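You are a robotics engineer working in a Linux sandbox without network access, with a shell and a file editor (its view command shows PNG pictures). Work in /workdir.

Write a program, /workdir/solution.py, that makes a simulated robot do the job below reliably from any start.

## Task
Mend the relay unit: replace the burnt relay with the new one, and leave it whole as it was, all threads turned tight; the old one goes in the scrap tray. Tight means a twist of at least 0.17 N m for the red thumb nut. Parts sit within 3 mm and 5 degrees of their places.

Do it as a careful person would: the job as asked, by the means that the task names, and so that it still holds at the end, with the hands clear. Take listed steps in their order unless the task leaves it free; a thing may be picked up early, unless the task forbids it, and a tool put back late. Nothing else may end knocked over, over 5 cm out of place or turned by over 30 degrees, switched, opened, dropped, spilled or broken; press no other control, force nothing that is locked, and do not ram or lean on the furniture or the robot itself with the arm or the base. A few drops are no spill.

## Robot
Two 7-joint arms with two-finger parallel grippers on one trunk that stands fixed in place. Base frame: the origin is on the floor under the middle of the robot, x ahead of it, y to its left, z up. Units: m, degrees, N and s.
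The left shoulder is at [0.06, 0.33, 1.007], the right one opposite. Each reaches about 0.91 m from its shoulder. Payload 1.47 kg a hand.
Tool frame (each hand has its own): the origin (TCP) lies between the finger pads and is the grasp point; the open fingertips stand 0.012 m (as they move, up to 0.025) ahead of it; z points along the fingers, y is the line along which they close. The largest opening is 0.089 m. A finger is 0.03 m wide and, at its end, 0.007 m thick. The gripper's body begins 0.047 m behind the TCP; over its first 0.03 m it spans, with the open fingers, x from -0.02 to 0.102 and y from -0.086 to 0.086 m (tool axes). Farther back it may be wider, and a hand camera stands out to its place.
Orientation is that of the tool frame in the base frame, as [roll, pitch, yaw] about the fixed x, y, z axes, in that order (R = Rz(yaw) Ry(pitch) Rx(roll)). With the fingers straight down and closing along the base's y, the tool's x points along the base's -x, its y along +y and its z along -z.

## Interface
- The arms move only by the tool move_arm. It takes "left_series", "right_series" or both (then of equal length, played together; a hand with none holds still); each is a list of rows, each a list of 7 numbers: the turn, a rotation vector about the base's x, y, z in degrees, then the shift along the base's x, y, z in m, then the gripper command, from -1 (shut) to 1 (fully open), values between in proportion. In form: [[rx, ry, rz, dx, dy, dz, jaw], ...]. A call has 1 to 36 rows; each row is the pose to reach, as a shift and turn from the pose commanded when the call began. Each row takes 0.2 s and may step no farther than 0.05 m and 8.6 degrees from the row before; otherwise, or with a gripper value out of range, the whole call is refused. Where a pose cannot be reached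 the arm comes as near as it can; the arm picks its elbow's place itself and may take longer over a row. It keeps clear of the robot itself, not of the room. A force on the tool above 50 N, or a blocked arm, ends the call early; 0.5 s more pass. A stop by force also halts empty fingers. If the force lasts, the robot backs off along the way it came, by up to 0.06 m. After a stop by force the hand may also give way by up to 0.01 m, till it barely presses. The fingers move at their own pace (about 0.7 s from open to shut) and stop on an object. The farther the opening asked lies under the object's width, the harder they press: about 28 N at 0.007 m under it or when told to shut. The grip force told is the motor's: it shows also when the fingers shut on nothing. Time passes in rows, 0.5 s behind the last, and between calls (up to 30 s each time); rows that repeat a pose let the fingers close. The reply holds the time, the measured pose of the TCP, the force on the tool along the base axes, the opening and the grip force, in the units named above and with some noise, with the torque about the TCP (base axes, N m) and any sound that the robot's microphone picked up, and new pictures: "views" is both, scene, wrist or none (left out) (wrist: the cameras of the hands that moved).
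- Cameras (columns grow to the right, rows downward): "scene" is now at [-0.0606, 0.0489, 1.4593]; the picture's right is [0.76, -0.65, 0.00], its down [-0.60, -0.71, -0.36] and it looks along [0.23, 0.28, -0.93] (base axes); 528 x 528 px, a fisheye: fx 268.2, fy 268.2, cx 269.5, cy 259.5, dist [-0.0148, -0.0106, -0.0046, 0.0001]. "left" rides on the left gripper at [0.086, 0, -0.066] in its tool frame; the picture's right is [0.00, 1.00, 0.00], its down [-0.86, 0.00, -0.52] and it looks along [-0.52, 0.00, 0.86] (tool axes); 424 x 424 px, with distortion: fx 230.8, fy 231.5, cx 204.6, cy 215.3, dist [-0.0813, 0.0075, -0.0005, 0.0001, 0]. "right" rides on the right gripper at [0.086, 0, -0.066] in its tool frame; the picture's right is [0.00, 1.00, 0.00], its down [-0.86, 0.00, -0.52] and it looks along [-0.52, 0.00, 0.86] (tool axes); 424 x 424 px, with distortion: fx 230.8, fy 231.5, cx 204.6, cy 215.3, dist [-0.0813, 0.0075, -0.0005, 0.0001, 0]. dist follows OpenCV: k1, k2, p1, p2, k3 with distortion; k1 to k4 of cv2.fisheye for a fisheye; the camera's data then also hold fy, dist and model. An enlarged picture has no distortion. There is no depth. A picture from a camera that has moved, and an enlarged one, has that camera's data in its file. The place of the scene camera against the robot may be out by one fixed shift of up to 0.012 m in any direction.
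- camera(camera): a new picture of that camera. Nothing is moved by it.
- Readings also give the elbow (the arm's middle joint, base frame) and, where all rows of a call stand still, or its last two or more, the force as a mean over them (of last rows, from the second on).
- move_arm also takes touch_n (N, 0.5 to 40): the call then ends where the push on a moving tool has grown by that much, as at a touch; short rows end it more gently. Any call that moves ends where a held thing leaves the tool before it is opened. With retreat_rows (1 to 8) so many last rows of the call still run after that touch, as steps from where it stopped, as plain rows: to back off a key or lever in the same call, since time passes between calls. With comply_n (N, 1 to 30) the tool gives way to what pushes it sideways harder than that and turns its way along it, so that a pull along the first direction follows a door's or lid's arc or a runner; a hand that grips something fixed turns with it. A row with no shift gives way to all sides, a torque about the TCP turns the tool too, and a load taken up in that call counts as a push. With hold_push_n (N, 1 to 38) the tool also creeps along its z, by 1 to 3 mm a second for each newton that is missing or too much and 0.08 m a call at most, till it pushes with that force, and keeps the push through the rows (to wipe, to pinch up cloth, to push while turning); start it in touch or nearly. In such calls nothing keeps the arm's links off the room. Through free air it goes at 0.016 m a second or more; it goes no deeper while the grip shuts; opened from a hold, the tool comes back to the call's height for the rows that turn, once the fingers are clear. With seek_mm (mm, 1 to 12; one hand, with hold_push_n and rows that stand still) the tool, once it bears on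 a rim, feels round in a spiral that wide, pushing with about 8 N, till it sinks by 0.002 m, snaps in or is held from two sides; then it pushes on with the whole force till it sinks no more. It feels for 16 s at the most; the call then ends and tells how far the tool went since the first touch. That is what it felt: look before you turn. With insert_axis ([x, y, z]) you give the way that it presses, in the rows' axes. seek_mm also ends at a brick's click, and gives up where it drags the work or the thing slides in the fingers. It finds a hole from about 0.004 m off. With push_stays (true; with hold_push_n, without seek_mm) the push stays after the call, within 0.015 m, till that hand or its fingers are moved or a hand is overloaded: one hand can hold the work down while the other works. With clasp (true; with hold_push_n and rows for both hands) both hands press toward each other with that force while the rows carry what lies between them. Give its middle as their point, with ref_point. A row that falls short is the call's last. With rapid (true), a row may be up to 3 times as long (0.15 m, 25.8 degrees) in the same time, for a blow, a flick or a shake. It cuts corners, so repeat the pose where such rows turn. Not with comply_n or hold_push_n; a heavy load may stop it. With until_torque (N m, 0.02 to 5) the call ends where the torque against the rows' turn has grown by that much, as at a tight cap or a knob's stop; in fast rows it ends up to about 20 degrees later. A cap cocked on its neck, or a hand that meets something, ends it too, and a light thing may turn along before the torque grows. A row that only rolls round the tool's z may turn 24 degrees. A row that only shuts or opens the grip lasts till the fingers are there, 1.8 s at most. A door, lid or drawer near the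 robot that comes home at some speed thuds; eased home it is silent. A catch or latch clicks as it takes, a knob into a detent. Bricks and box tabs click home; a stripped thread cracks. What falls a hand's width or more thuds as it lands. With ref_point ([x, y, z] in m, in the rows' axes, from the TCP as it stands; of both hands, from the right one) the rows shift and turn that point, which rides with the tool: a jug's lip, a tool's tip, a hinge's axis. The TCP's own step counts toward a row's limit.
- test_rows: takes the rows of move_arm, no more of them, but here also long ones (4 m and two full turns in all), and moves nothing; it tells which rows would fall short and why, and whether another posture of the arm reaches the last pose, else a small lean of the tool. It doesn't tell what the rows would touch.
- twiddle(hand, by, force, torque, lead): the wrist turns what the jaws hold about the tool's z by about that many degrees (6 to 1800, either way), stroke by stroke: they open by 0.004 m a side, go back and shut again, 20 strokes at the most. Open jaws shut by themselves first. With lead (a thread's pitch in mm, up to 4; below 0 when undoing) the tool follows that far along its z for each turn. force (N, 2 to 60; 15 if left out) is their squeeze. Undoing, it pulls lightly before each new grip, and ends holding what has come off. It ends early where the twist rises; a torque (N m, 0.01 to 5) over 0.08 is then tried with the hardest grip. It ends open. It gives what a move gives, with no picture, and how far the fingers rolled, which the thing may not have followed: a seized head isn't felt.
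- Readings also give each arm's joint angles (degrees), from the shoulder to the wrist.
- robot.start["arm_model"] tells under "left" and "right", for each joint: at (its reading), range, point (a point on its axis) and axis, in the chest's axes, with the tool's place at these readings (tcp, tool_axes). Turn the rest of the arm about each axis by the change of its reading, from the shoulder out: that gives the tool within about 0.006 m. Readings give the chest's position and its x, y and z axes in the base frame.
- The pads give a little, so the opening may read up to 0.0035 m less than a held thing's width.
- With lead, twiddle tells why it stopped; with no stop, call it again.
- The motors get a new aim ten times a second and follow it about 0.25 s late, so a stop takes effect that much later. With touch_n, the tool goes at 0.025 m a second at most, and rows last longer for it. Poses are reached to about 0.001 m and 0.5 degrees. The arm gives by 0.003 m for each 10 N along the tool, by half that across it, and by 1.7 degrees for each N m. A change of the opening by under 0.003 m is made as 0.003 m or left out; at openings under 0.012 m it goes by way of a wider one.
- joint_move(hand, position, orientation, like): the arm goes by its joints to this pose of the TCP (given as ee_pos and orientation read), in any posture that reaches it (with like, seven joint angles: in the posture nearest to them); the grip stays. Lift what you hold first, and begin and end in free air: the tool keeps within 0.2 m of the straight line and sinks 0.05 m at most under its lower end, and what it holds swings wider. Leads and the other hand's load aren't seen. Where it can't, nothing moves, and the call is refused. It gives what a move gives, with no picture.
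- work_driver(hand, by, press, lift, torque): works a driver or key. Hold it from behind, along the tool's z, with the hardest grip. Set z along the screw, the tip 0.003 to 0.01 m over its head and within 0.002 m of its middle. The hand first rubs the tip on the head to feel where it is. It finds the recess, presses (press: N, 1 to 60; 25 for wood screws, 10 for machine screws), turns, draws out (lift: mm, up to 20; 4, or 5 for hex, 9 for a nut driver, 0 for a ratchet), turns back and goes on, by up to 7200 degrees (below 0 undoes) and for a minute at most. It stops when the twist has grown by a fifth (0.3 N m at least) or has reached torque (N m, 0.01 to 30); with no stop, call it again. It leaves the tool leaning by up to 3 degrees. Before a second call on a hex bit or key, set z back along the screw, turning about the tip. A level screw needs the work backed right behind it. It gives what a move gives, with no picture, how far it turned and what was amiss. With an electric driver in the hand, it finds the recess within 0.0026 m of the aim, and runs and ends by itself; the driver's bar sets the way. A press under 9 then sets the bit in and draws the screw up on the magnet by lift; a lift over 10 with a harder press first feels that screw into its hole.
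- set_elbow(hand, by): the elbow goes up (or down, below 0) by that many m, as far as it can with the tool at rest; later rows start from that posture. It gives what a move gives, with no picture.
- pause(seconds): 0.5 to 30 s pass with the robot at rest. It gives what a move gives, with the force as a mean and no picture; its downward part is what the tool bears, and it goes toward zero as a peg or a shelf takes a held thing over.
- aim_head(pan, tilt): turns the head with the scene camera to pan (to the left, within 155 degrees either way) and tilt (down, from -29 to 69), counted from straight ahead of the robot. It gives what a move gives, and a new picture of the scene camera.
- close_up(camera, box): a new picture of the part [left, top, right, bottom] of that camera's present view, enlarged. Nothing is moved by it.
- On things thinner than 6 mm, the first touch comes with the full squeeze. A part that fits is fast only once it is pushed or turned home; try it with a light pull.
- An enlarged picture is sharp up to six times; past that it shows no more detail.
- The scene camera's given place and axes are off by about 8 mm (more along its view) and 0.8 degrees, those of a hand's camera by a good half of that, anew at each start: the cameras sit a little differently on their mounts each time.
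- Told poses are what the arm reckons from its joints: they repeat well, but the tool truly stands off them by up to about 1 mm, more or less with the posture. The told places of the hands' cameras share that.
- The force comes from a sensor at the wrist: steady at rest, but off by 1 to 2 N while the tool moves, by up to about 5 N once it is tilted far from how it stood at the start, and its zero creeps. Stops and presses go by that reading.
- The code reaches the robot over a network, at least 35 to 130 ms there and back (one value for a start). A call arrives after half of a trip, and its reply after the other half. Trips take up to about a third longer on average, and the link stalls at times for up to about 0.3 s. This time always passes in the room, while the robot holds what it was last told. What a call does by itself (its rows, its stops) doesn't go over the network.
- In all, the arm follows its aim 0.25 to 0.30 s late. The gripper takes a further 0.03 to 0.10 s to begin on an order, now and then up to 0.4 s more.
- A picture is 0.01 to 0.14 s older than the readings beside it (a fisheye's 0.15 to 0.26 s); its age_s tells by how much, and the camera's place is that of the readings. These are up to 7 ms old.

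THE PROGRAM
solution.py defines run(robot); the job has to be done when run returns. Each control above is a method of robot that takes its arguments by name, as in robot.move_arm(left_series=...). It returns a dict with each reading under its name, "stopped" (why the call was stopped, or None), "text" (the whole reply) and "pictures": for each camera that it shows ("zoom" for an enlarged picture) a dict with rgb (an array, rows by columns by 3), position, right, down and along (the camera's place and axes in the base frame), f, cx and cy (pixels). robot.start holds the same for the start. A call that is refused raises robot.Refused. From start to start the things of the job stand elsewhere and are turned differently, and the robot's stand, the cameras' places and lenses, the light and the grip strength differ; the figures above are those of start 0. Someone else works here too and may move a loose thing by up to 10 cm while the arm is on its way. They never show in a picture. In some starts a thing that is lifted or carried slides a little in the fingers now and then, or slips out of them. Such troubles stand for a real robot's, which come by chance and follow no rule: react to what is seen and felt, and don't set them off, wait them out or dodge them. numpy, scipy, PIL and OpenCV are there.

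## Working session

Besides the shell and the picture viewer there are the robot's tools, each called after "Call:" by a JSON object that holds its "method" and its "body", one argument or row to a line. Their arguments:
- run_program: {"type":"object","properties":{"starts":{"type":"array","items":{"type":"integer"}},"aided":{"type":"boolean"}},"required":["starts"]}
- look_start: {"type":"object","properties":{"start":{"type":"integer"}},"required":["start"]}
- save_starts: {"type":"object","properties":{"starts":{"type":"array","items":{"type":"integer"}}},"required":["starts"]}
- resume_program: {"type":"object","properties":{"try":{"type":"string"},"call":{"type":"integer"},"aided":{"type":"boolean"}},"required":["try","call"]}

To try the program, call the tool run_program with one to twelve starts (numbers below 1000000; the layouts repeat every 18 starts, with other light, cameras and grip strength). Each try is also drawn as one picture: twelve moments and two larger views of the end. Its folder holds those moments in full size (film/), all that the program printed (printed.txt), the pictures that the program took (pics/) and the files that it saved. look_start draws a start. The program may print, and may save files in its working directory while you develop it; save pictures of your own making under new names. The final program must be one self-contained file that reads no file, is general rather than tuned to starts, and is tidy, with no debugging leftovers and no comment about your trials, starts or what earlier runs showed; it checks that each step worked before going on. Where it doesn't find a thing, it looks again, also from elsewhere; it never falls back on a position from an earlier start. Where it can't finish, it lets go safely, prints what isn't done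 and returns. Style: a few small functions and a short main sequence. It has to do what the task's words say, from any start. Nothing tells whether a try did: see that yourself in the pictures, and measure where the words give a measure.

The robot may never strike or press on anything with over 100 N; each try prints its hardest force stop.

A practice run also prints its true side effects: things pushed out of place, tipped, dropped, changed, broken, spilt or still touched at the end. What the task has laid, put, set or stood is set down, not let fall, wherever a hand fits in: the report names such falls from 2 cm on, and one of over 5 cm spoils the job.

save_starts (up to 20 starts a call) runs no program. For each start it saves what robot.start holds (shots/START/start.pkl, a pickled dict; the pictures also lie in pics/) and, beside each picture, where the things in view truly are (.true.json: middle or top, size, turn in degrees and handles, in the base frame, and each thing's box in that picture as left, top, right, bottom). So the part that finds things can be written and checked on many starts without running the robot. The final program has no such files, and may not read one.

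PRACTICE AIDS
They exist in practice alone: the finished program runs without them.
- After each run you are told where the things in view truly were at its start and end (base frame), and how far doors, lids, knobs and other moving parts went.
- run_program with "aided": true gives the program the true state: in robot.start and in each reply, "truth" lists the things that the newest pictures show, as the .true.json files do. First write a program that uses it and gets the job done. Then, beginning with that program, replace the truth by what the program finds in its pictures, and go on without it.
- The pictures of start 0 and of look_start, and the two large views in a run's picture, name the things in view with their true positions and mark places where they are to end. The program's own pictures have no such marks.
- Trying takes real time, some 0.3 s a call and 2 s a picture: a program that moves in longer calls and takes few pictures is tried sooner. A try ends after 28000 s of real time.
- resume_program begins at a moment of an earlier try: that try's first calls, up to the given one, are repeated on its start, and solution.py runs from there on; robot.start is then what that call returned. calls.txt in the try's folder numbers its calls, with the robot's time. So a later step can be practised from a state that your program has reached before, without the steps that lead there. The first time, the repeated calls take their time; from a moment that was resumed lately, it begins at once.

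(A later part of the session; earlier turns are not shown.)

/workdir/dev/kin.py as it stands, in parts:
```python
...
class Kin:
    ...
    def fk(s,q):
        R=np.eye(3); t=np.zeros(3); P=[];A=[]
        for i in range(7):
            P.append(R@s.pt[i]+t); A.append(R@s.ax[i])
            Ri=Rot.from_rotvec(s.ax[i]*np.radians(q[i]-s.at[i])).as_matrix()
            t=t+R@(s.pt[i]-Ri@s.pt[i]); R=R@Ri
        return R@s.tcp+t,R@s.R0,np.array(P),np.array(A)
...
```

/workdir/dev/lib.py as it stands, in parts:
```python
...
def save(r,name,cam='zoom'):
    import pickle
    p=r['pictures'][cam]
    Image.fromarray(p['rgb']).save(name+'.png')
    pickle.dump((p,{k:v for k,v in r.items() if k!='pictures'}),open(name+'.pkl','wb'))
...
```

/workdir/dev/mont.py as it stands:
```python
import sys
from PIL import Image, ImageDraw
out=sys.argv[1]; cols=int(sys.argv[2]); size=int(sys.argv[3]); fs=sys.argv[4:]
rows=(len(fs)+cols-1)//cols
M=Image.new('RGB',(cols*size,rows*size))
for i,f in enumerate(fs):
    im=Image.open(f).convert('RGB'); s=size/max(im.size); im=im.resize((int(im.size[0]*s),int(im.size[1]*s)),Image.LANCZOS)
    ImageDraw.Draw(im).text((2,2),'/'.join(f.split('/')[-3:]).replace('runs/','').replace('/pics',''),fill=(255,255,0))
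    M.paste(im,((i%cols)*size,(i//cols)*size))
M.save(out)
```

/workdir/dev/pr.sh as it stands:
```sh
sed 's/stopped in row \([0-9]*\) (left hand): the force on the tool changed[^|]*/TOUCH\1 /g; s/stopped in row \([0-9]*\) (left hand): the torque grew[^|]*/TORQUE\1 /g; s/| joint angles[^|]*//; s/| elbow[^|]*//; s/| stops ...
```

View /workdir/dev/m.png

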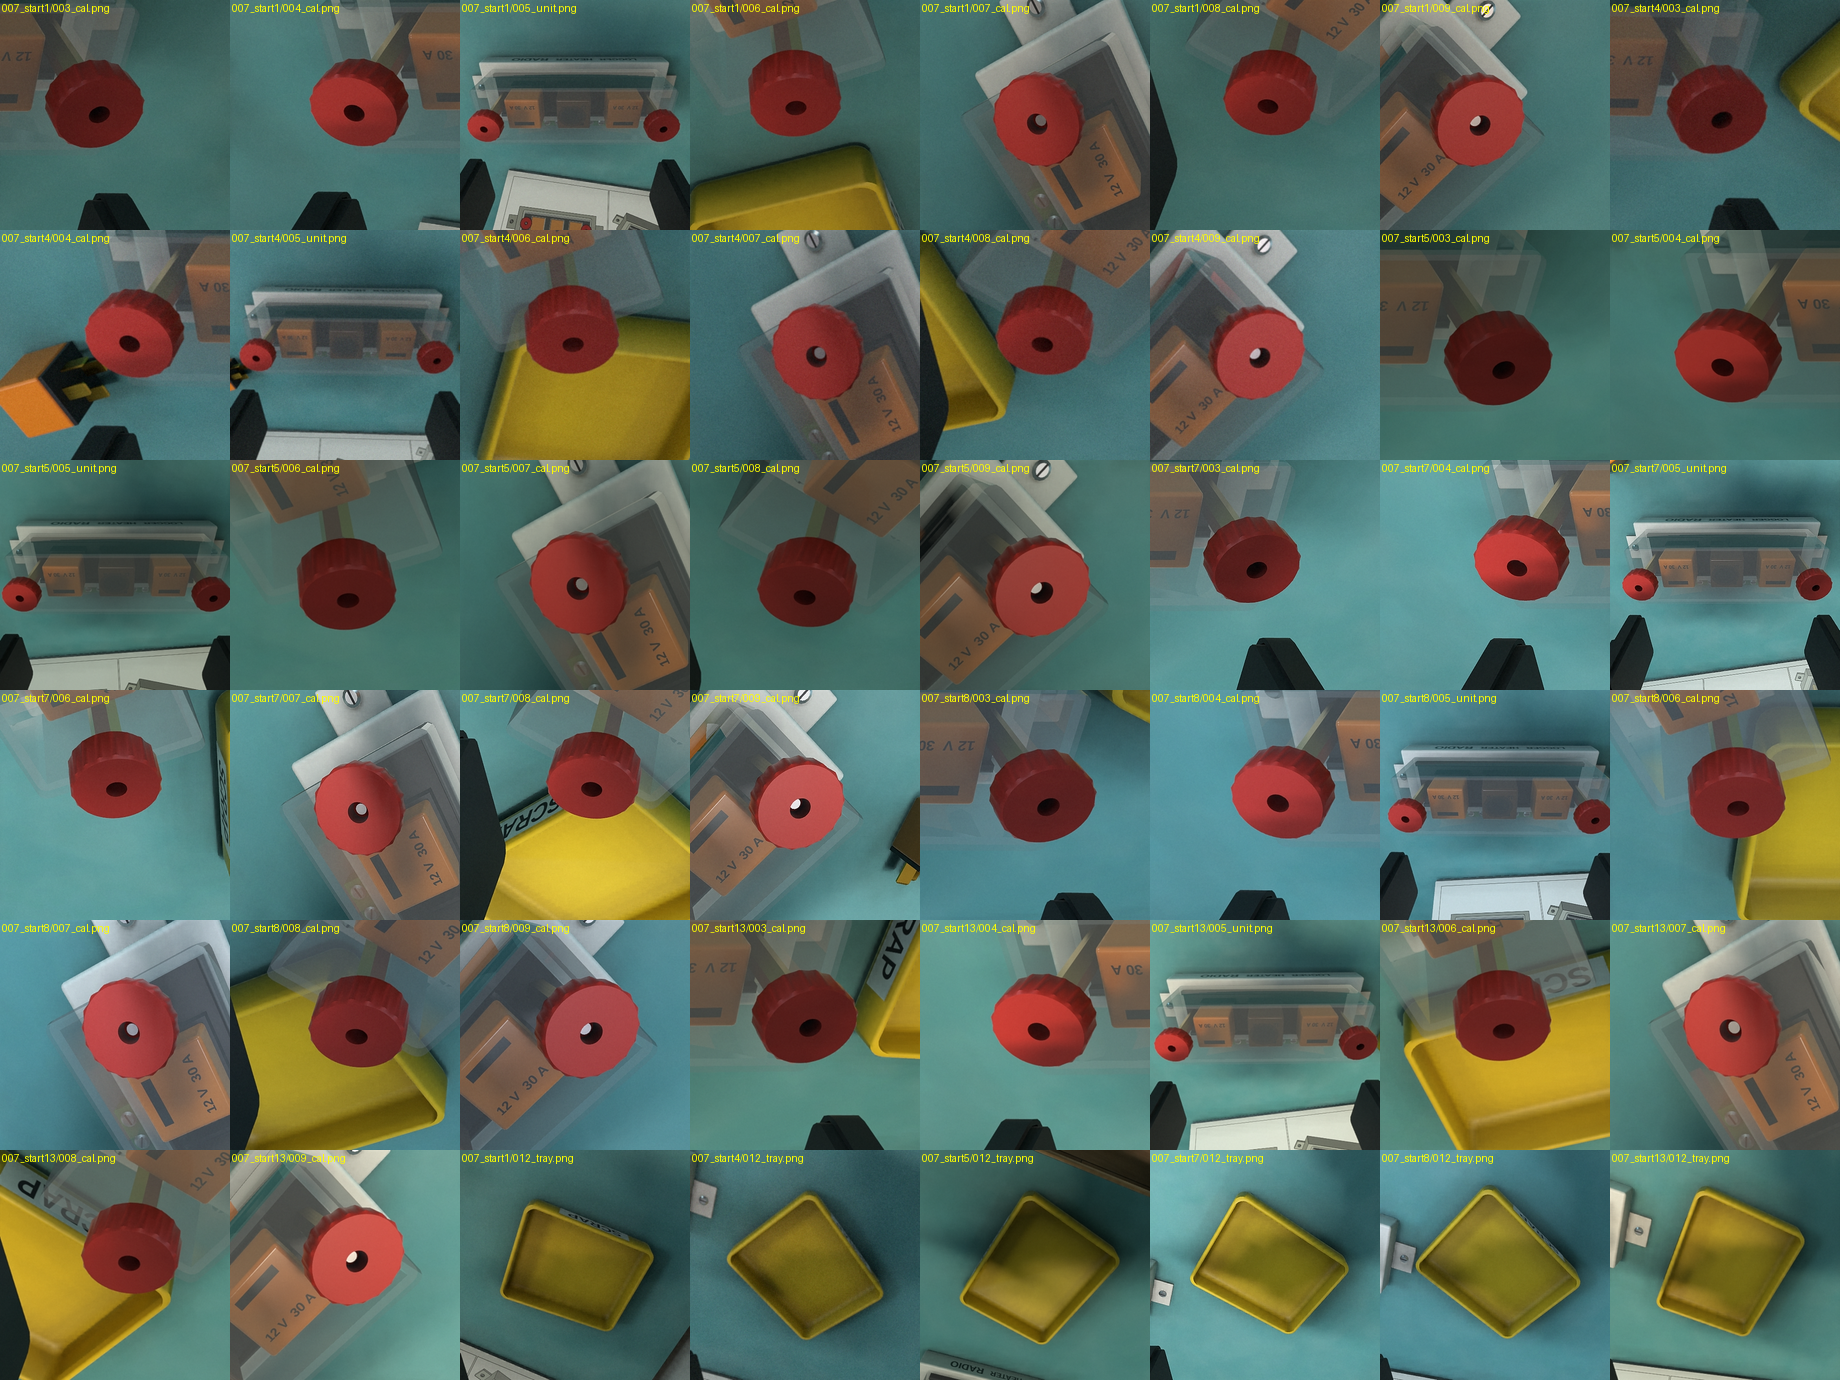

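```bash
cd /workdir; python3 dev/mont.py dev/m.png 7 265 runs/006_start0/0{1,2,3,4}[0-9]_*.png runs/006_start0/05[0-1]*.png; python3 dev/mont.py dev/m2.png 7 265 runs/006_start2/0{1,2,3,4}[0-9]_*.png runs/006_start2/05[0-1]*.png
```

```text
Traceback (most recent call last):
  File "/workdir/dev/mont.py", line 7, in <module>
    im=Image.open(f).convert('RGB'); s=size/max(im.size); im=im.resize((int(im.size[0]*s),int(im.size[1]*s)),Image.LANCZOS)
       ~~~~~~~~~~^^^
FileNotFoundError: [Errno 2] No such file or directory: 'runs/006_start2/03[0-9]_*.png'
```

View /workdir/dev/m.png

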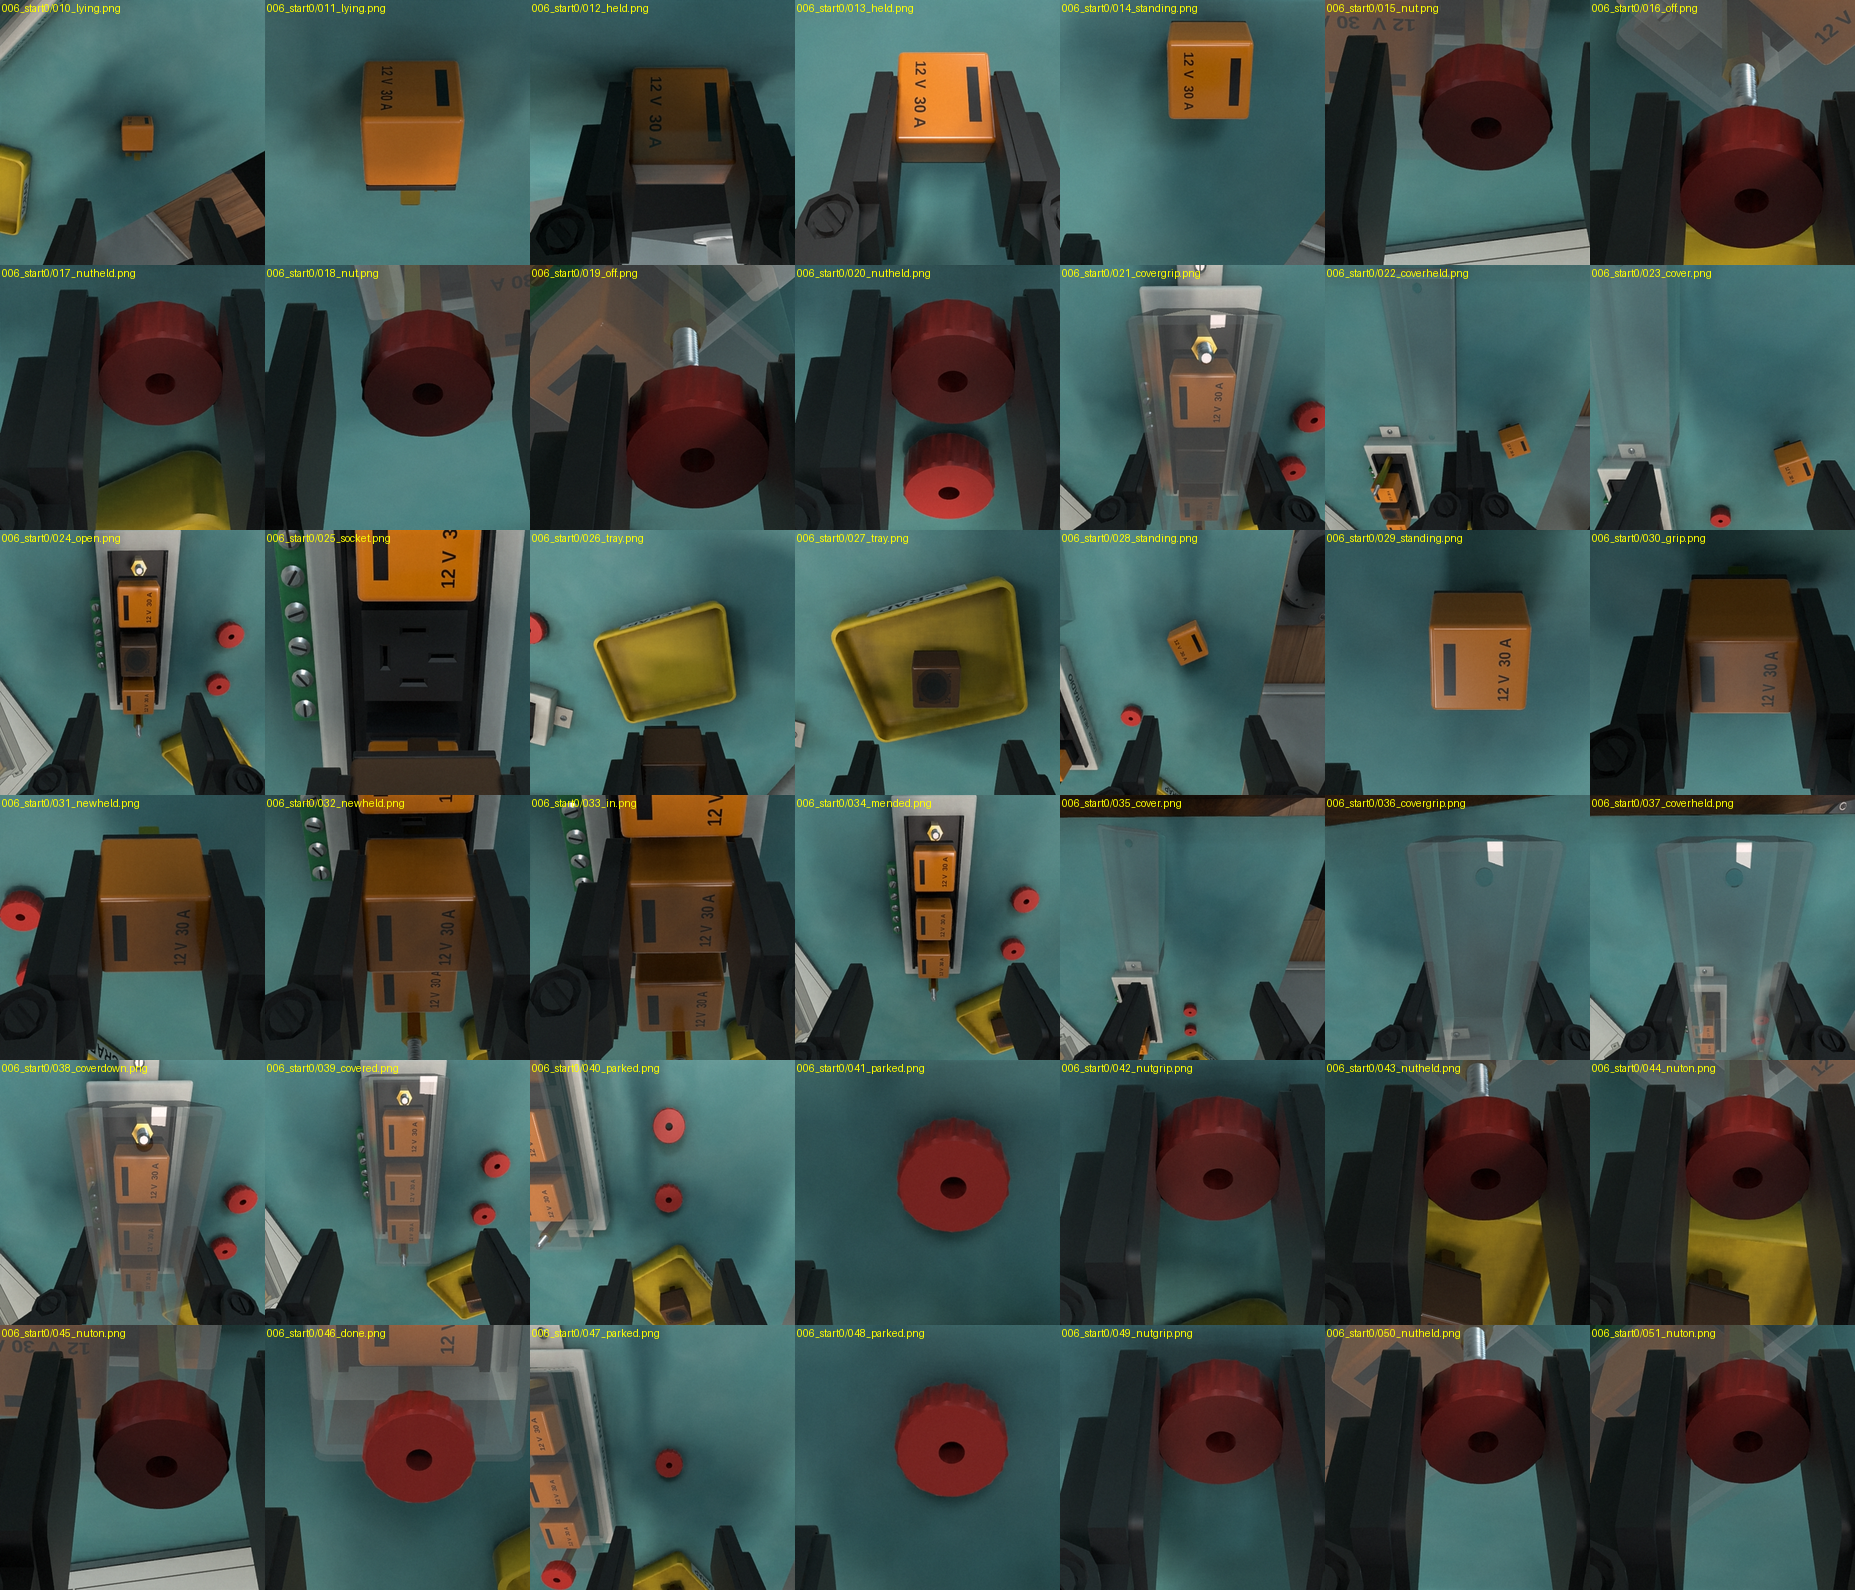

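```bash
cd /workdir; grep -h -i "twiddle\|rolled\|came off\|come off" runs/00[2-6]*/printed.txt | sed 's/| joint angles[^|]*//; s/| elbow[^|]*//' | cut -c1-520 | head -14; grep -h twiddle runs/00[2-5]*/calls.txt | head -8 | cut -c1-200; echo; grep -n -i "left the tool" runs/*/printed.txt | cut -c1-420; python3 -c "
import pickle
d=pickle.load(open('runs/006_start0/035_cover.pkl','rb'))
for t in d['truth']: print(t)
print({k:v for k,v in d['pic'].items() if k!='rgb'})
s=pickle.load(open('shots/0/start.pkl','rb')); print(s.keys()); print({k:v for k,v in s['pictures']['left'].items() if k!='rgb'})
"
```

```text
-- twiddle t 116.6 stopped None | ee_pos: [0.5999, 0.0832, 0.8353] | orientation: [-179.9, 0.3, 159.8] | contact_force: [0.1, -0.1, 0.1] | mean force: [0.09, -0.06, 0.04] | wrist_torque: [0.02, 0.02, 0.0] | finger_gap: 0.0356 | grasp_force: 0.1 | fingers rolled: -970.0 | strokes: 6
-- twiddle t 187.6 stopped None | ee_pos: [0.6007, 0.0828, 0.8373] | orientation: [179.3, 0.5, 159.7] | contact_force: [-0.2, 0.2, -0.1] | mean force: [-0.17, 0.05, -0.11] | wrist_torque: [-0.04, -0.03, -0.01] | finger_gap: 0.0356 | grasp_force: 0.1 | fingers rolled: -900.0 | strokes: 6
-- twiddle t 217.3 stopped it has come off its thread and is still held | ee_pos: [0.6003, 0.0823, 0.8431] | orientation: [179.2, 0.0, 159.8] | contact_force: [0.2, -0.1, -0.5] | wrist_torque: [0.01, 0.03, 0.0] | finger_gap: 0.0235 | grasp_force: 28.0 | fingers rolled: -360.0 | strokes: 3 | stopped: it has come off its thread and is still held
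-- twiddle t 304.0 stopped None | ee_pos: [0.6004, 0.2173, 0.8352] | orientation: [-179.7, 0.7, 179.8] | contact_force: [-0.1, -0.1, -0.5] | mean force: [0.18, -0.11, -0.32] | wrist_torque: [0.01, -0.01, -0.01] | finger_gap: 0.0356 | grasp_force: 0.1 | fingers rolled: -990.0 | strokes: 7
-- twiddle t 375.8 stopped None | ee_pos: [0.6003, 0.2172, 0.8381] | orientation: [179.9, 0.7, 179.7] | contact_force: [0.4, 0.4, -0.4] | mean force: [0.25, 0.18, -0.33] | wrist_torque: [-0.06, 0.06, 0.0] | finger_gap: 0.0356 | grasp_force: 0.0 | fingers rolled: -900.0 | strokes: 6
-- twiddle t 405.5 stopped it has come off its thread and is still held | ee_pos: [0.6004, 0.2164, 0.8445] | orientation: [179.4, 0.7, 179.4] | contact_force: [0.3, 0.1, -0.7] | wrist_torque: [-0.02, 0.05, 0.0] | finger_gap: 0.0235 | grasp_force: 27.6 | fingers rolled: -360.0 | strokes: 3 | stopped: it has come off its thread and is still held
-- twiddle t 430.3 [-0.3 -0.1  0.1] | ee_pos: [0.5999, 0.2175, 0.8314] | contact_force: [0.4, 0.0, -0.4] | mean force: [0.4, 0.08, -0.42] | wrist_torque: [0.0, 0.06, -0.01] | finger_gap: 0.0373 | grasp_force: 0.1 | stops so far: 1, the hardest at 50 N | fingers rolled: 60.0 | strokes: 1
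-- twiddle t 562.1 [0.1 0.  0.1] | ee_pos: [0.5997, 0.083, 0.8318] | contact_force: [0.1, -0.1, -0.1] | mean force: [0.09, -0.16, -0.34] | wrist_torque: [0.02, 0.01, -0.01] | finger_gap: 0.0373 | grasp_force: 0.2 | stops so far: 1, the hardest at 50 N | fingers rolled: 60.0 | strokes: 1
-- twiddle t 534.2 [53.   0.   0.1] | ee_pos: [0.6006, 0.2172, 0.8259] | contact_force: [-0.3, 0.3, 0.4] | mean force: [-0.45, 0.28, 0.33] | wrist_torque: [-0.04, -0.06, 0.0] | finger_gap: 0.0363 | grasp_force: 0.1 | fingers rolled: 1.0 | strokes: 2 | stopped: the twist at the wrist rose to the torque asked for
-- twiddle t 683.7 [49.2  0.  -0.1] | ee_pos: [0.6002, 0.0833, 0.8329] | contact_force: [-0.3, -0.1, 0.2] | mean force: [-0.21, 0.16, 0.19] | wrist_torque: [0.01, -0.06, -0.01] | finger_gap: 0.0368 | grasp_force: 0.2 | fingers rolled: 1.0 | strokes: 2 | stopped: the twist at the wrist rose to the torque asked for
29 116.6 s twiddle
31 187.6 s twiddle
33 217.3 s twiddle
46 304.0 s twiddle
48 375.8 s twiddle
50 405.5 s twiddle
29 116.6 s twiddle
31 187.6 s twiddle

runs/006_start2/printed.txt:17:-- stuck t 240.9 [90.1 -0.3  0.1] | ee_pos: [0.5997, 0.0998, 0.8735] | contact_force: [0.0, 0.4, -0.3] | wrist_torque: [-0.06, -0.01, 0.0] | finger_gap: 0.0 | grasp_force: 14.9 | joint angles: [28.6, 27.7, -6.5, 95.5, 3.3, 57.2, -68.9] | elbow: [0.2229, 0.2481, 1.2419] | stopped in row 5 (left hand): the held thing left the tool; the commanded pose is now the measured one
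{'name': 'clear relay cover', 'centre': [0.568, -0.043, 0.764], 'size': [0.156, 0.052, 0.047], 'yaw': -96.0, 'tilt': 0, 'foot_top_z': [0.74, 0.787]}
{'name': 'relay', 'centre': [0.6, 0.192, 0.782], 'size': [0.028, 0.028, 0.037], 'yaw': -90.0, 'tilt': 0, 'foot_top_z': [0.763, 0.8]}
{'name': 'relay', 'centre': [0.6, 0.15, 0.782], 'size': [0.028, 0.028, 0.037], 'yaw': -90.0, 'tilt': 0, 'foot_top_z': [0.763, 0.8]}
{'name': 'relay', 'centre': [0.6, 0.108, 0.782], 'size': [0.028, 0.028, 0.037], 'yaw': -90.0, 'tilt': 0, 'foot_top_z': [0.763, 0.8]}
{'name': 'red thumb nut', 'centre': [0.51, 0.21, 0.747], 'size': [0.025, 0.024, 0.014], 'yaw': -51.0, 'tilt': 0, 'foot_top_z': [0.74, 0.754]}
{'name': 'red thumb nut', 'centre': [0.51, 0.15, 0.747], 'size': [0.025, 0.024, 0.014], 'yaw': -125.0, 'tilt': 0, 'foot_top_z': [0.74, 0.754]}
{'name': 'burnt relay', 'centre': [0.502, 0.334, 0.762], 'size': [0.028, 0.028, 0.037], 'yaw': -160.0, 'tilt': 0, 'foot_top_z': [0.744, 0.781]}
{'name': 'switcher scrap', 'top': [0.502, 0.334, 0.744], 'size': [0.104, 0.084], 'yaw': -55.0}
{'name': 'wing nut', 'centre': [0.702, -0.27, 0.784], 'size': [0.038, 0.012, 0.019], 'yaw': -90.0, 'tilt': 0, 'foot_top_z': [0.774, 0.793]}
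{'name': 'nut', 'centre': [0.738, -0.25, 0.778], 'size': [0.019, 0.016, 0.008], 'yaw': -80.0, 'tilt': 0, 'foot_top_z': [0.774, 0.782]}
{'name': 'steel parts dish', 'centre': [0.72, -0.27, 0.781], 'size': [0.15, 0.146, 0.042], 'yaw': -90.0, 'tilt': 0, 'foot_top_z': [0.76, 0.802]}
{'name': 'scrap tray', 'centre': [0.502, 0.334, 0.751], 'size': [0.11, 0.09, 0.022], 'yaw': -55.0, 'tilt': 0, 'foot_top_z': [0.74, 0.762]}
{'name': 'relay unit leaflet', 'centre': [0.871, 0.153, 0.873], 'size': [0.42, 0.193, 0.265], 'yaw': -74.0, 'tilt': 0, 'foot_top_z': [0.74, 1.005]}
{'position': array([ 0.4995, -0.107 ,  0.9666]), 'right': array([-1.    , -0.0025, -0.0011]), 'down': array([-0.0027,  0.8552,  0.5183]), 'along': array([-4.000e-04,  5.183e-01, -8.552e-01]), 'f': 268.9, 'cx': 211.4, 'cy': 256.6, 'age_s': 0.096}
dict_keys(['stopped', 'text', 't', 'left_ee_pos', 'left_orientation', 'left_contact_force', 'left_wrist_torque', 'left_finger_gap', 'left_grasp_force', 'left_joint angles', 'left_elbow', 'right_ee_pos', 'right_orientation', 'right_contact_force', 'right_wrist_torque', 'right_finger_gap', 'right_grasp_force', 'right_joint angles', 'right_elbow', 'chest position', 'chest axes', 'head pan, tilt', 'pictures', 'arm_model'])
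{'position': array([0.3762, 0.3476, 1.1803]), 'right': array([8.e-04, 1.e+00, 3.e-04]), 'down': array([ 0.8556, -0.0009,  0.5177]), 'along': array([ 5.177e-01, -2.000e-04, -8.556e-01]), 'f': 230.8, 'cx': 204.6, 'cy': 215.3, 'fy': 231.5, 'dist': array([-0.0813,  0.0075, -0.0005,  0.0001,  0.    ]), 'model': 'radial', 'age_s': 0.108}
```

```bash
cd /workdir; cat > dev/t_start.py <<'E'
import sys; sys.path.insert(0,'dev')
import numpy as np, pickle, json
from kin import Kin
np.set_printoptions(suppress=True,precision=3,linewidth=200)
for i in range(18):
    s=pickle.load(open(f'shots/{i}/start.pkl','rb')); K=Kin(s['arm_model']['left'],s['chest position'])
    T=json.load(open(f'shots/{i}/pics/000_scene.true.json')) if False else None
    q0=np.array(s['left_joint angles']); q1=np.array([19,-15,0,115,0,78,-71.])
    ys=[]
    for t in np.linspace(0,1,21):
        x,R,P,A=K.fk(q0+(q1-q0)*t); ys.append([P[3][1],P[5][1],x[1],x[2]])
    ys=np.array(ys)
    print(i,np.array(s['left_ee_pos']),q0.round(),'elbow',np.array(s['left_elbow']),'maxy',ys[:,:3].max(0),'minz',ys[:,3].min().round(2),'R',np.array(s['right_ee_pos']),np.array(s['right_joint angles']).round())
print(K.rng)
E
python3 dev/t_start.py; ls shots/0 shots/0/*
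```

```text
0 [0.463 0.349 1.114] [-78. -31.  55. 106.  25.  93. 154.] elbow [0.075 0.198 1.273] maxy [0.338 0.315 0.348] minz 1.08 R [ 0.387 -0.056  1.062] [  36.  -10.    4.  112.    1.   78. -141.]
1 [0.483 0.43  1.064] [-81. -19.  58. 110.  16.  81. 153.] elbow [0.094 0.255 1.293] maxy [0.338 0.395 0.43 ] minz 1.06 R [ 0.386 -0.067  1.105] [  37.  -11.    1.  106.    0.   85. -141.]
2 [0.519 0.394 1.056] [-87. -12.  72. 106.  12.  79. 162.] elbow [0.108 0.28  1.297] maxy [0.338 0.37  0.393] minz 1.06 R [ 0.451 -0.106  1.03 ] [  31.   -6.   -1.  113.   -0.   73. -150.]
3 [0.477 0.398 1.068] [-84. -28.  60. 111.  24.  84. 150.] elbow [0.094 0.213 1.279] maxy [0.338 0.36  0.398] minz 1.07 R [0.463 0.003 1.043] [  29.    9.   11.   94.   -2.   77. -139.]
4 [0.461 0.31  1.026] [-57. -25.  50. 122.  20.  76. 166.] elbow [0.042 0.23  1.287] maxy [0.338 0.292 0.311] minz 1.03 R [ 0.474 -0.129  1.041] [  22.   -4.    4.  109.    0.   75. -154.]
5 [0.481 0.239 1.01 ] [  48.  -11.  -33.  119.   -6.   70. -163.] elbow [0.073 0.358 1.303] maxy [0.358 0.262 0.239] minz 1.01 R [ 0.441 -0.139  1.031] [  83.  -17.  -50.  117.  -13.   74. -142.]
6 [0.437 0.315 1.048] [-52. -30.  43. 123.  20.  80. 164.] elbow [0.02  0.221 1.281] maxy [0.338 0.293 0.315] minz 1.05 R [ 0.456 -0.077  1.022] [  27.   -2.    5.  110.    0.   72. -148.]
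7 [0.454 0.262 1.013] [  26.  -16.  -14.  125.   -4.   70. -167.] elbow [0.039 0.355 1.303] maxy [0.355 0.28  0.262] minz 1.01 R [ 0.383 -0.082  1.115] [  43.  -13.   -5.  106.   -1.   87. -141.]
8 [0.407 0.22  1.101] [  26.  -22.   -6.  116.   -2.   85. -160.] elbow [0.008 0.361 1.298] maxy [0.361 0.246 0.22 ] minz 1.08 R [ 0.386 -0.064  1.096] [  36.  -11.    2.  108.    0.   84. -141.]
9 [0.479 0.379 1.078] [  70.   60. -121.  106.   51.  108.  130.] elbow [0.186 0.119 1.175] maxy [0.338 0.41  0.407] minz 0.91 R [ 0.44  -0.145  1.046] [  83.  -18.  -50.  115.  -14.   77. -142.]
10 [0.434 0.31  1.049] [-56. -32.  46. 123.  23.  82. 162.] elbow [0.021 0.206 1.275] maxy [0.338 0.287 0.31 ] minz 1.05 R [ 0.447 -0.118  1.032] [  41.   -7.  -12.  114.   -2.   73. -150.]
11 [0.409 0.344 1.043] [-59. -38.  42. 128.  24.  83. 154.] elbow [0.014 0.185 1.263] maxy [0.338 0.31  0.344] minz 1.04 R [ 0.462 -0.031  1.014] [  28.    4.    9.  104.   -1.   72. -143.]
12 [0.434 0.361 1.052] [-48. -26.  35. 123.  15.  79. 161.] elbow [0.024 0.244 1.29 ] maxy [0.338 0.338 0.362] minz 1.05 R [ 0.386 -0.069  1.083] [  37.  -12.    2.  111.    0.   81. -142.]
13 [0.391 0.246 1.051] [  19.  -27.   -4.  129.   -2.   78. -164.] elbow [-0.02   0.361  1.292] maxy [0.361 0.267 0.246] minz 1.05 R [ 0.381 -0.092  1.105] [  47.  -15.   -9.  110.   -2.   85. -141.]
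14 [0.454 0.401 1.024] [-36. -16.  23. 123.   7.  72. 164.] elbow [0.043 0.292 1.302] maxy [0.338 0.381 0.402] minz 1.02 R [ 0.461 -0.046  1.115] [  26.    4.    9.   88.   -1.   88. -144.]
15 [0.424 0.504 1.115] [-69. -18.  36. 107.  10.  88. 145.] elbow [0.071 0.274 1.299] maxy [0.338 0.46  0.504] minz 1.08 R [ 0.463 -0.011  1.04 ] [  26.    7.   14.   97.   -2.   76. -140.]
16 [0.47  0.435 1.086] [-86. -24.  58. 108.  20.  86. 148.] elbow [0.098 0.232 1.286] maxy [0.338 0.396 0.436] minz 1.08 R [ 0.463 -0.009  1.086] [  27.    8.   13.   88.   -2.   84. -140.]
17 [0.427 0.302 1.021] [  21.  -22.  -14.  129.   -6.   72. -171.] elbow [0.006 0.364 1.298] maxy [0.364 0.315 0.303] minz 1.02 R [ 0.38  -0.094  1.084] [  45.  -16.   -7.  114.   -2.   82. -142.]
[[-175.  175.]
 [-116.  118.]
 [-175.  175.]
 [  -3.  181.]
 [-175.  175.]
 [ -95.  178.]
 [-175.  175.]]
shots/0/start.pkl

shots/0:
pics
start.pkl

shots/0/pics:
000_left.json
000_left.png
000_left.true.json
000_right.json
000_right.png
000_right.true.json
000_scene.json
000_scene.png
000_scene.true.json
```

```bash
cd /workdir; cat > dev/t_col.py <<'E'
import numpy as np, pickle, glob, cv2
from PIL import Image
H=np.zeros((600,600,3)); N=np.zeros((600,600))
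H2=np.zeros((600,600,3)); N2=np.zeros((600,600))
for d in sorted(glob.glob('runs/00[67]_*')):
    fs=sorted(glob.glob(d+'/*.pkl')); fs=[f for f in fs if 'scene' not in f]
    sv=pickle.load(open([f for f in fs if 'survey' in f][0],'rb'))['pic']['rgb'].astype(float)
    m=(sv[...,0]<0.8*sv[...,1])&(sv[...,1]>50); teal=np.median(sv[m],0); print(d,teal,(teal/teal[1]).round(2))
    for f in fs:
        im=cv2.GaussianBlur(pickle.load(open(f,'rb'))['pic']['rgb'].astype(np.float32),(0,0),1.2)
        for (h,n,g) in ((H,N,np.ones(3)),(H2,N2,np.array([0.56,1,1.0])/(teal/teal[1]))):
            l=np.log(im*g+4); a=l[...,0]-l[...,1]; b=l[...,2]-l[...,1]
            i=np.clip(((a+1)*200).astype(int),0,599).ravel(); j=np.clip(((b+2.2)*200).astype(int),0,599).ravel()
            np.add.at(n,(j,i),1); np.add.at(h,(j,i),im.reshape(-1,3))
out=[]
for h,n in ((H,N),(H2,N2)):
    c=h/np.maximum(n,1)[...,None]; c=c/np.maximum(c.max(-1,keepdims=True),1)*np.clip(np.log10(n+1)/3.5,0,1)[...,None]*255
    c=c.astype(np.uint8).copy()
    for k in np.arange(-1,2.01,0.5): cv2.line(c,(int((k+1)*200),0),(int((k+1)*200),599),(60,60,60)); cv2.putText(c,str(k),(int((k+1)*200)+2,12),0,0.4,(255,255,255))
    for k in np.arange(-2,0.8,0.5): cv2.line(c,(0,int((k+2.2)*200)),(599,int((k+2.2)*200)),(60,60,60)); cv2.putText(c,str(k),(2,int((k+2.2)*200)-2),0,0.4,(255,255,255))
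    out.append(c)
Image.fromarray(np.hstack(out)).save('dev/m.png')
E
python3 dev/t_col.py
```

```text
runs/006_start0 [ 76. 122. 120.] [0.62 1.   0.98]
runs/006_start14 [ 77. 127. 123.] [0.61 1.   0.97]
runs/006_start15 [ 61. 104. 100.] [0.59 1.   0.96]
runs/006_start2 [ 75. 124. 121.] [0.6  1.   0.98]
runs/007_start1 [ 72. 115. 111.] [0.63 1.   0.97]
runs/007_start10 [ 72. 120. 123.] [0.6  1.   1.02]
runs/007_start11 [ 70. 117. 116.] [0.6  1.   0.99]
runs/007_start13 [ 90. 141. 131.] [0.64 1.   0.93]
runs/007_start17 [ 71. 119. 113.] [0.6  1.   0.95]
runs/007_start3 [ 79. 135. 137.] [0.59 1.   1.01]
runs/007_start4 [ 67. 110. 113.] [0.61 1.   1.03]
runs/007_start5 [ 62. 104.  97.] [0.6  1.   0.93]
runs/007_start6 [ 68. 107.  97.] [0.64 1.   0.91]
runs/007_start7 [ 92. 151. 151.] [0.61 1.   1.  ]
runs/007_start8 [ 75. 130. 138.] [0.58 1.   1.06]
runs/007_start9 [ 81. 136. 133.] [0.6  1.   0.98]
```

View /workdir/dev/m.png

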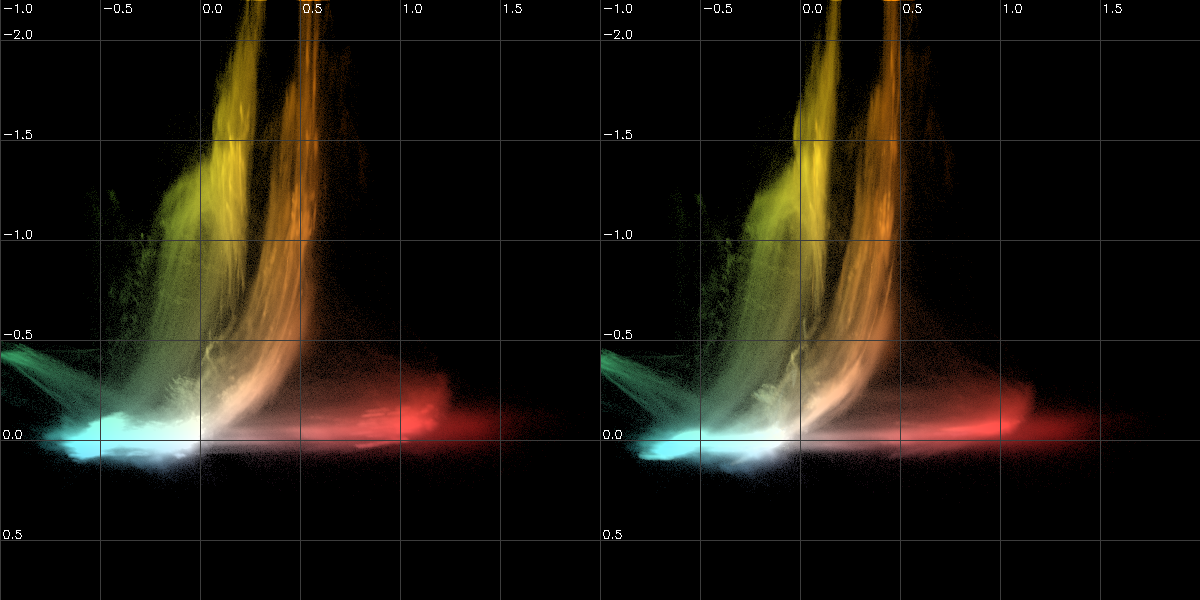

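```bash
cd /workdir; ls runs/00[2-5]*/ | tr '\n' ' ' | cut -c1-1500; cat > dev/t_tint.py <<'E'
import numpy as np, cv2, sys
from PIL import Image
out=[]
for f in sys.argv[1:]:
    rgb=np.array(Image.open(f).convert('RGB').resize((424,424)))
    im=cv2.GaussianBlur(rgb.astype(np.float32),(0,0),1.2)
    t=2*(im[...,0]+1)/(im[...,1]+im[...,2]+2)
    g=cv2.applyColorMap(np.clip((t-0.4)/0.7*255,0,255).astype(np.uint8),cv2.COLORMAP_TURBO)[...,::-1]
    out.append(np.vstack([rgb,g]))
Image.fromarray(np.hstack(out)).save('dev/m.png')
E
python3 dev/t_tint.py runs/006_start0/{022,035,037,038}*.png
```

```text
runs/002_start0/: calls.txt card.pkl card.png card2.pkl card2.png film film.png head.pkl head.png head2.pkl head2.png l1.pkl l1.png l2.pkl l2.png l3.pkl l3.png pics printed.txt rel.pkl rel.png solution.py unit.pkl unit.png unit2.pkl unit2.png  runs/003_start0/: calls.txt film film.png nut0a.pkl nut0a.png nut0b0.pkl nut0b0.png nut0b1.pkl nut0b1.png nut0b2.pkl nut0b2.png nut0c.pkl nut0c.png nut0d.pkl nut0d.png nut1a.pkl nut1a.png nut1b0.pkl nut1b0.png nut1b1.pkl nut1b1.png nut1b2.pkl nut1b2.png nut1c.pkl nut1c.png nut1d.pkl nut1d.png pics printed.txt solution.py  runs/004_start0/: calls.txt cov0.pkl cov0.png cov1.pkl cov1.png cov2.pkl cov2.png cov3.pkl cov3.png cov4.pkl cov4.png cov5.pkl cov5.png film film.png old0.pkl old0.png old1.pkl old1.png old2.pkl old2.png old3.pkl old3.png pics printed.txt sock.pkl sock.png sock2.pkl sock2.png solution.py  runs/005_start0/: 001_scene.pkl 001_scene.png 002_scenez.pkl 002_scenez.png 003_survey.pkl 003_survey.png 004_cal.pkl 004_cal.png 005_cal.pkl 005_cal.png 006_cal.pkl 006_cal.png 007_cal.pkl 007_cal.png 008_cal.pkl 008_cal.png 009_cal.pkl 009_cal.png 010_lying.pkl 010_lying.png 011_lying.pkl 011_lying.png 012_held.pkl 012_held.png 013_held.pkl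 013_held.png 014_standing.pkl 014_standing.png 015_nut.pkl 015_nut.png 016_off.pkl 016_off.png 017_nutheld.pkl 017_nutheld.png 018_nut.pkl 018_nut.png 019_off.pkl 019_off.png 020_nutheld.pkl 020_nutheld.png 021_coverheld.pkl 021_coverheld.png 022_cover.pkl 022_cover.png 023_standing.pkl 023_stand
```

View /workdir/dev/m.png

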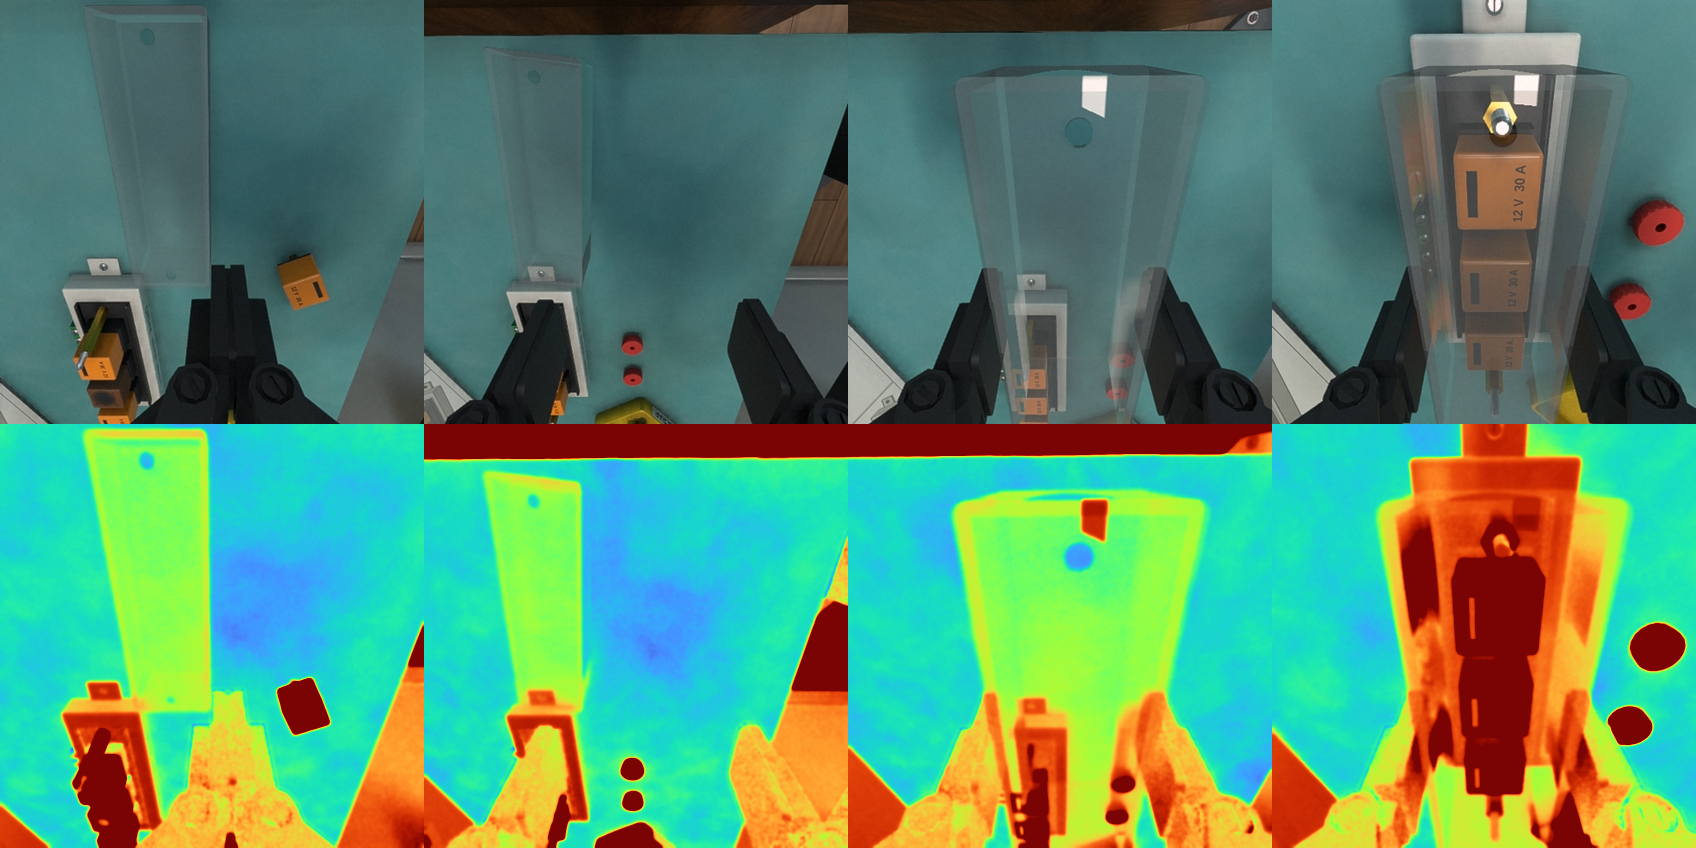

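```bash
cd /workdir; ls runs/006_start0/film; python3 -c "
from PIL import Image
import glob
fs=sorted(glob.glob('runs/006_start0/film/*.png')); print([Image.open(f).size for f in fs])"; python3 dev/mont.py dev/m.png 2 800 $(ls runs/006_start0/film/*.png | sed -n '2p;5p') runs/006_start0/001_scene.png runs/006_start0/002_scenez.png
```

```text
00_0s.png
01_21s.png
02_46s.png
03_79s.png
04_115s.png
05_146s.png
06_198s.png
07_247s.png
08_309s.png
09_384s.png
10_479s.png
11_565s.png
[(640, 400), (640, 400), (640, 400), (640, 400), (640, 400), (640, 400), (640, 400), (640, 400), (640, 400), (640, 400), (640, 400), (640, 400)]
```

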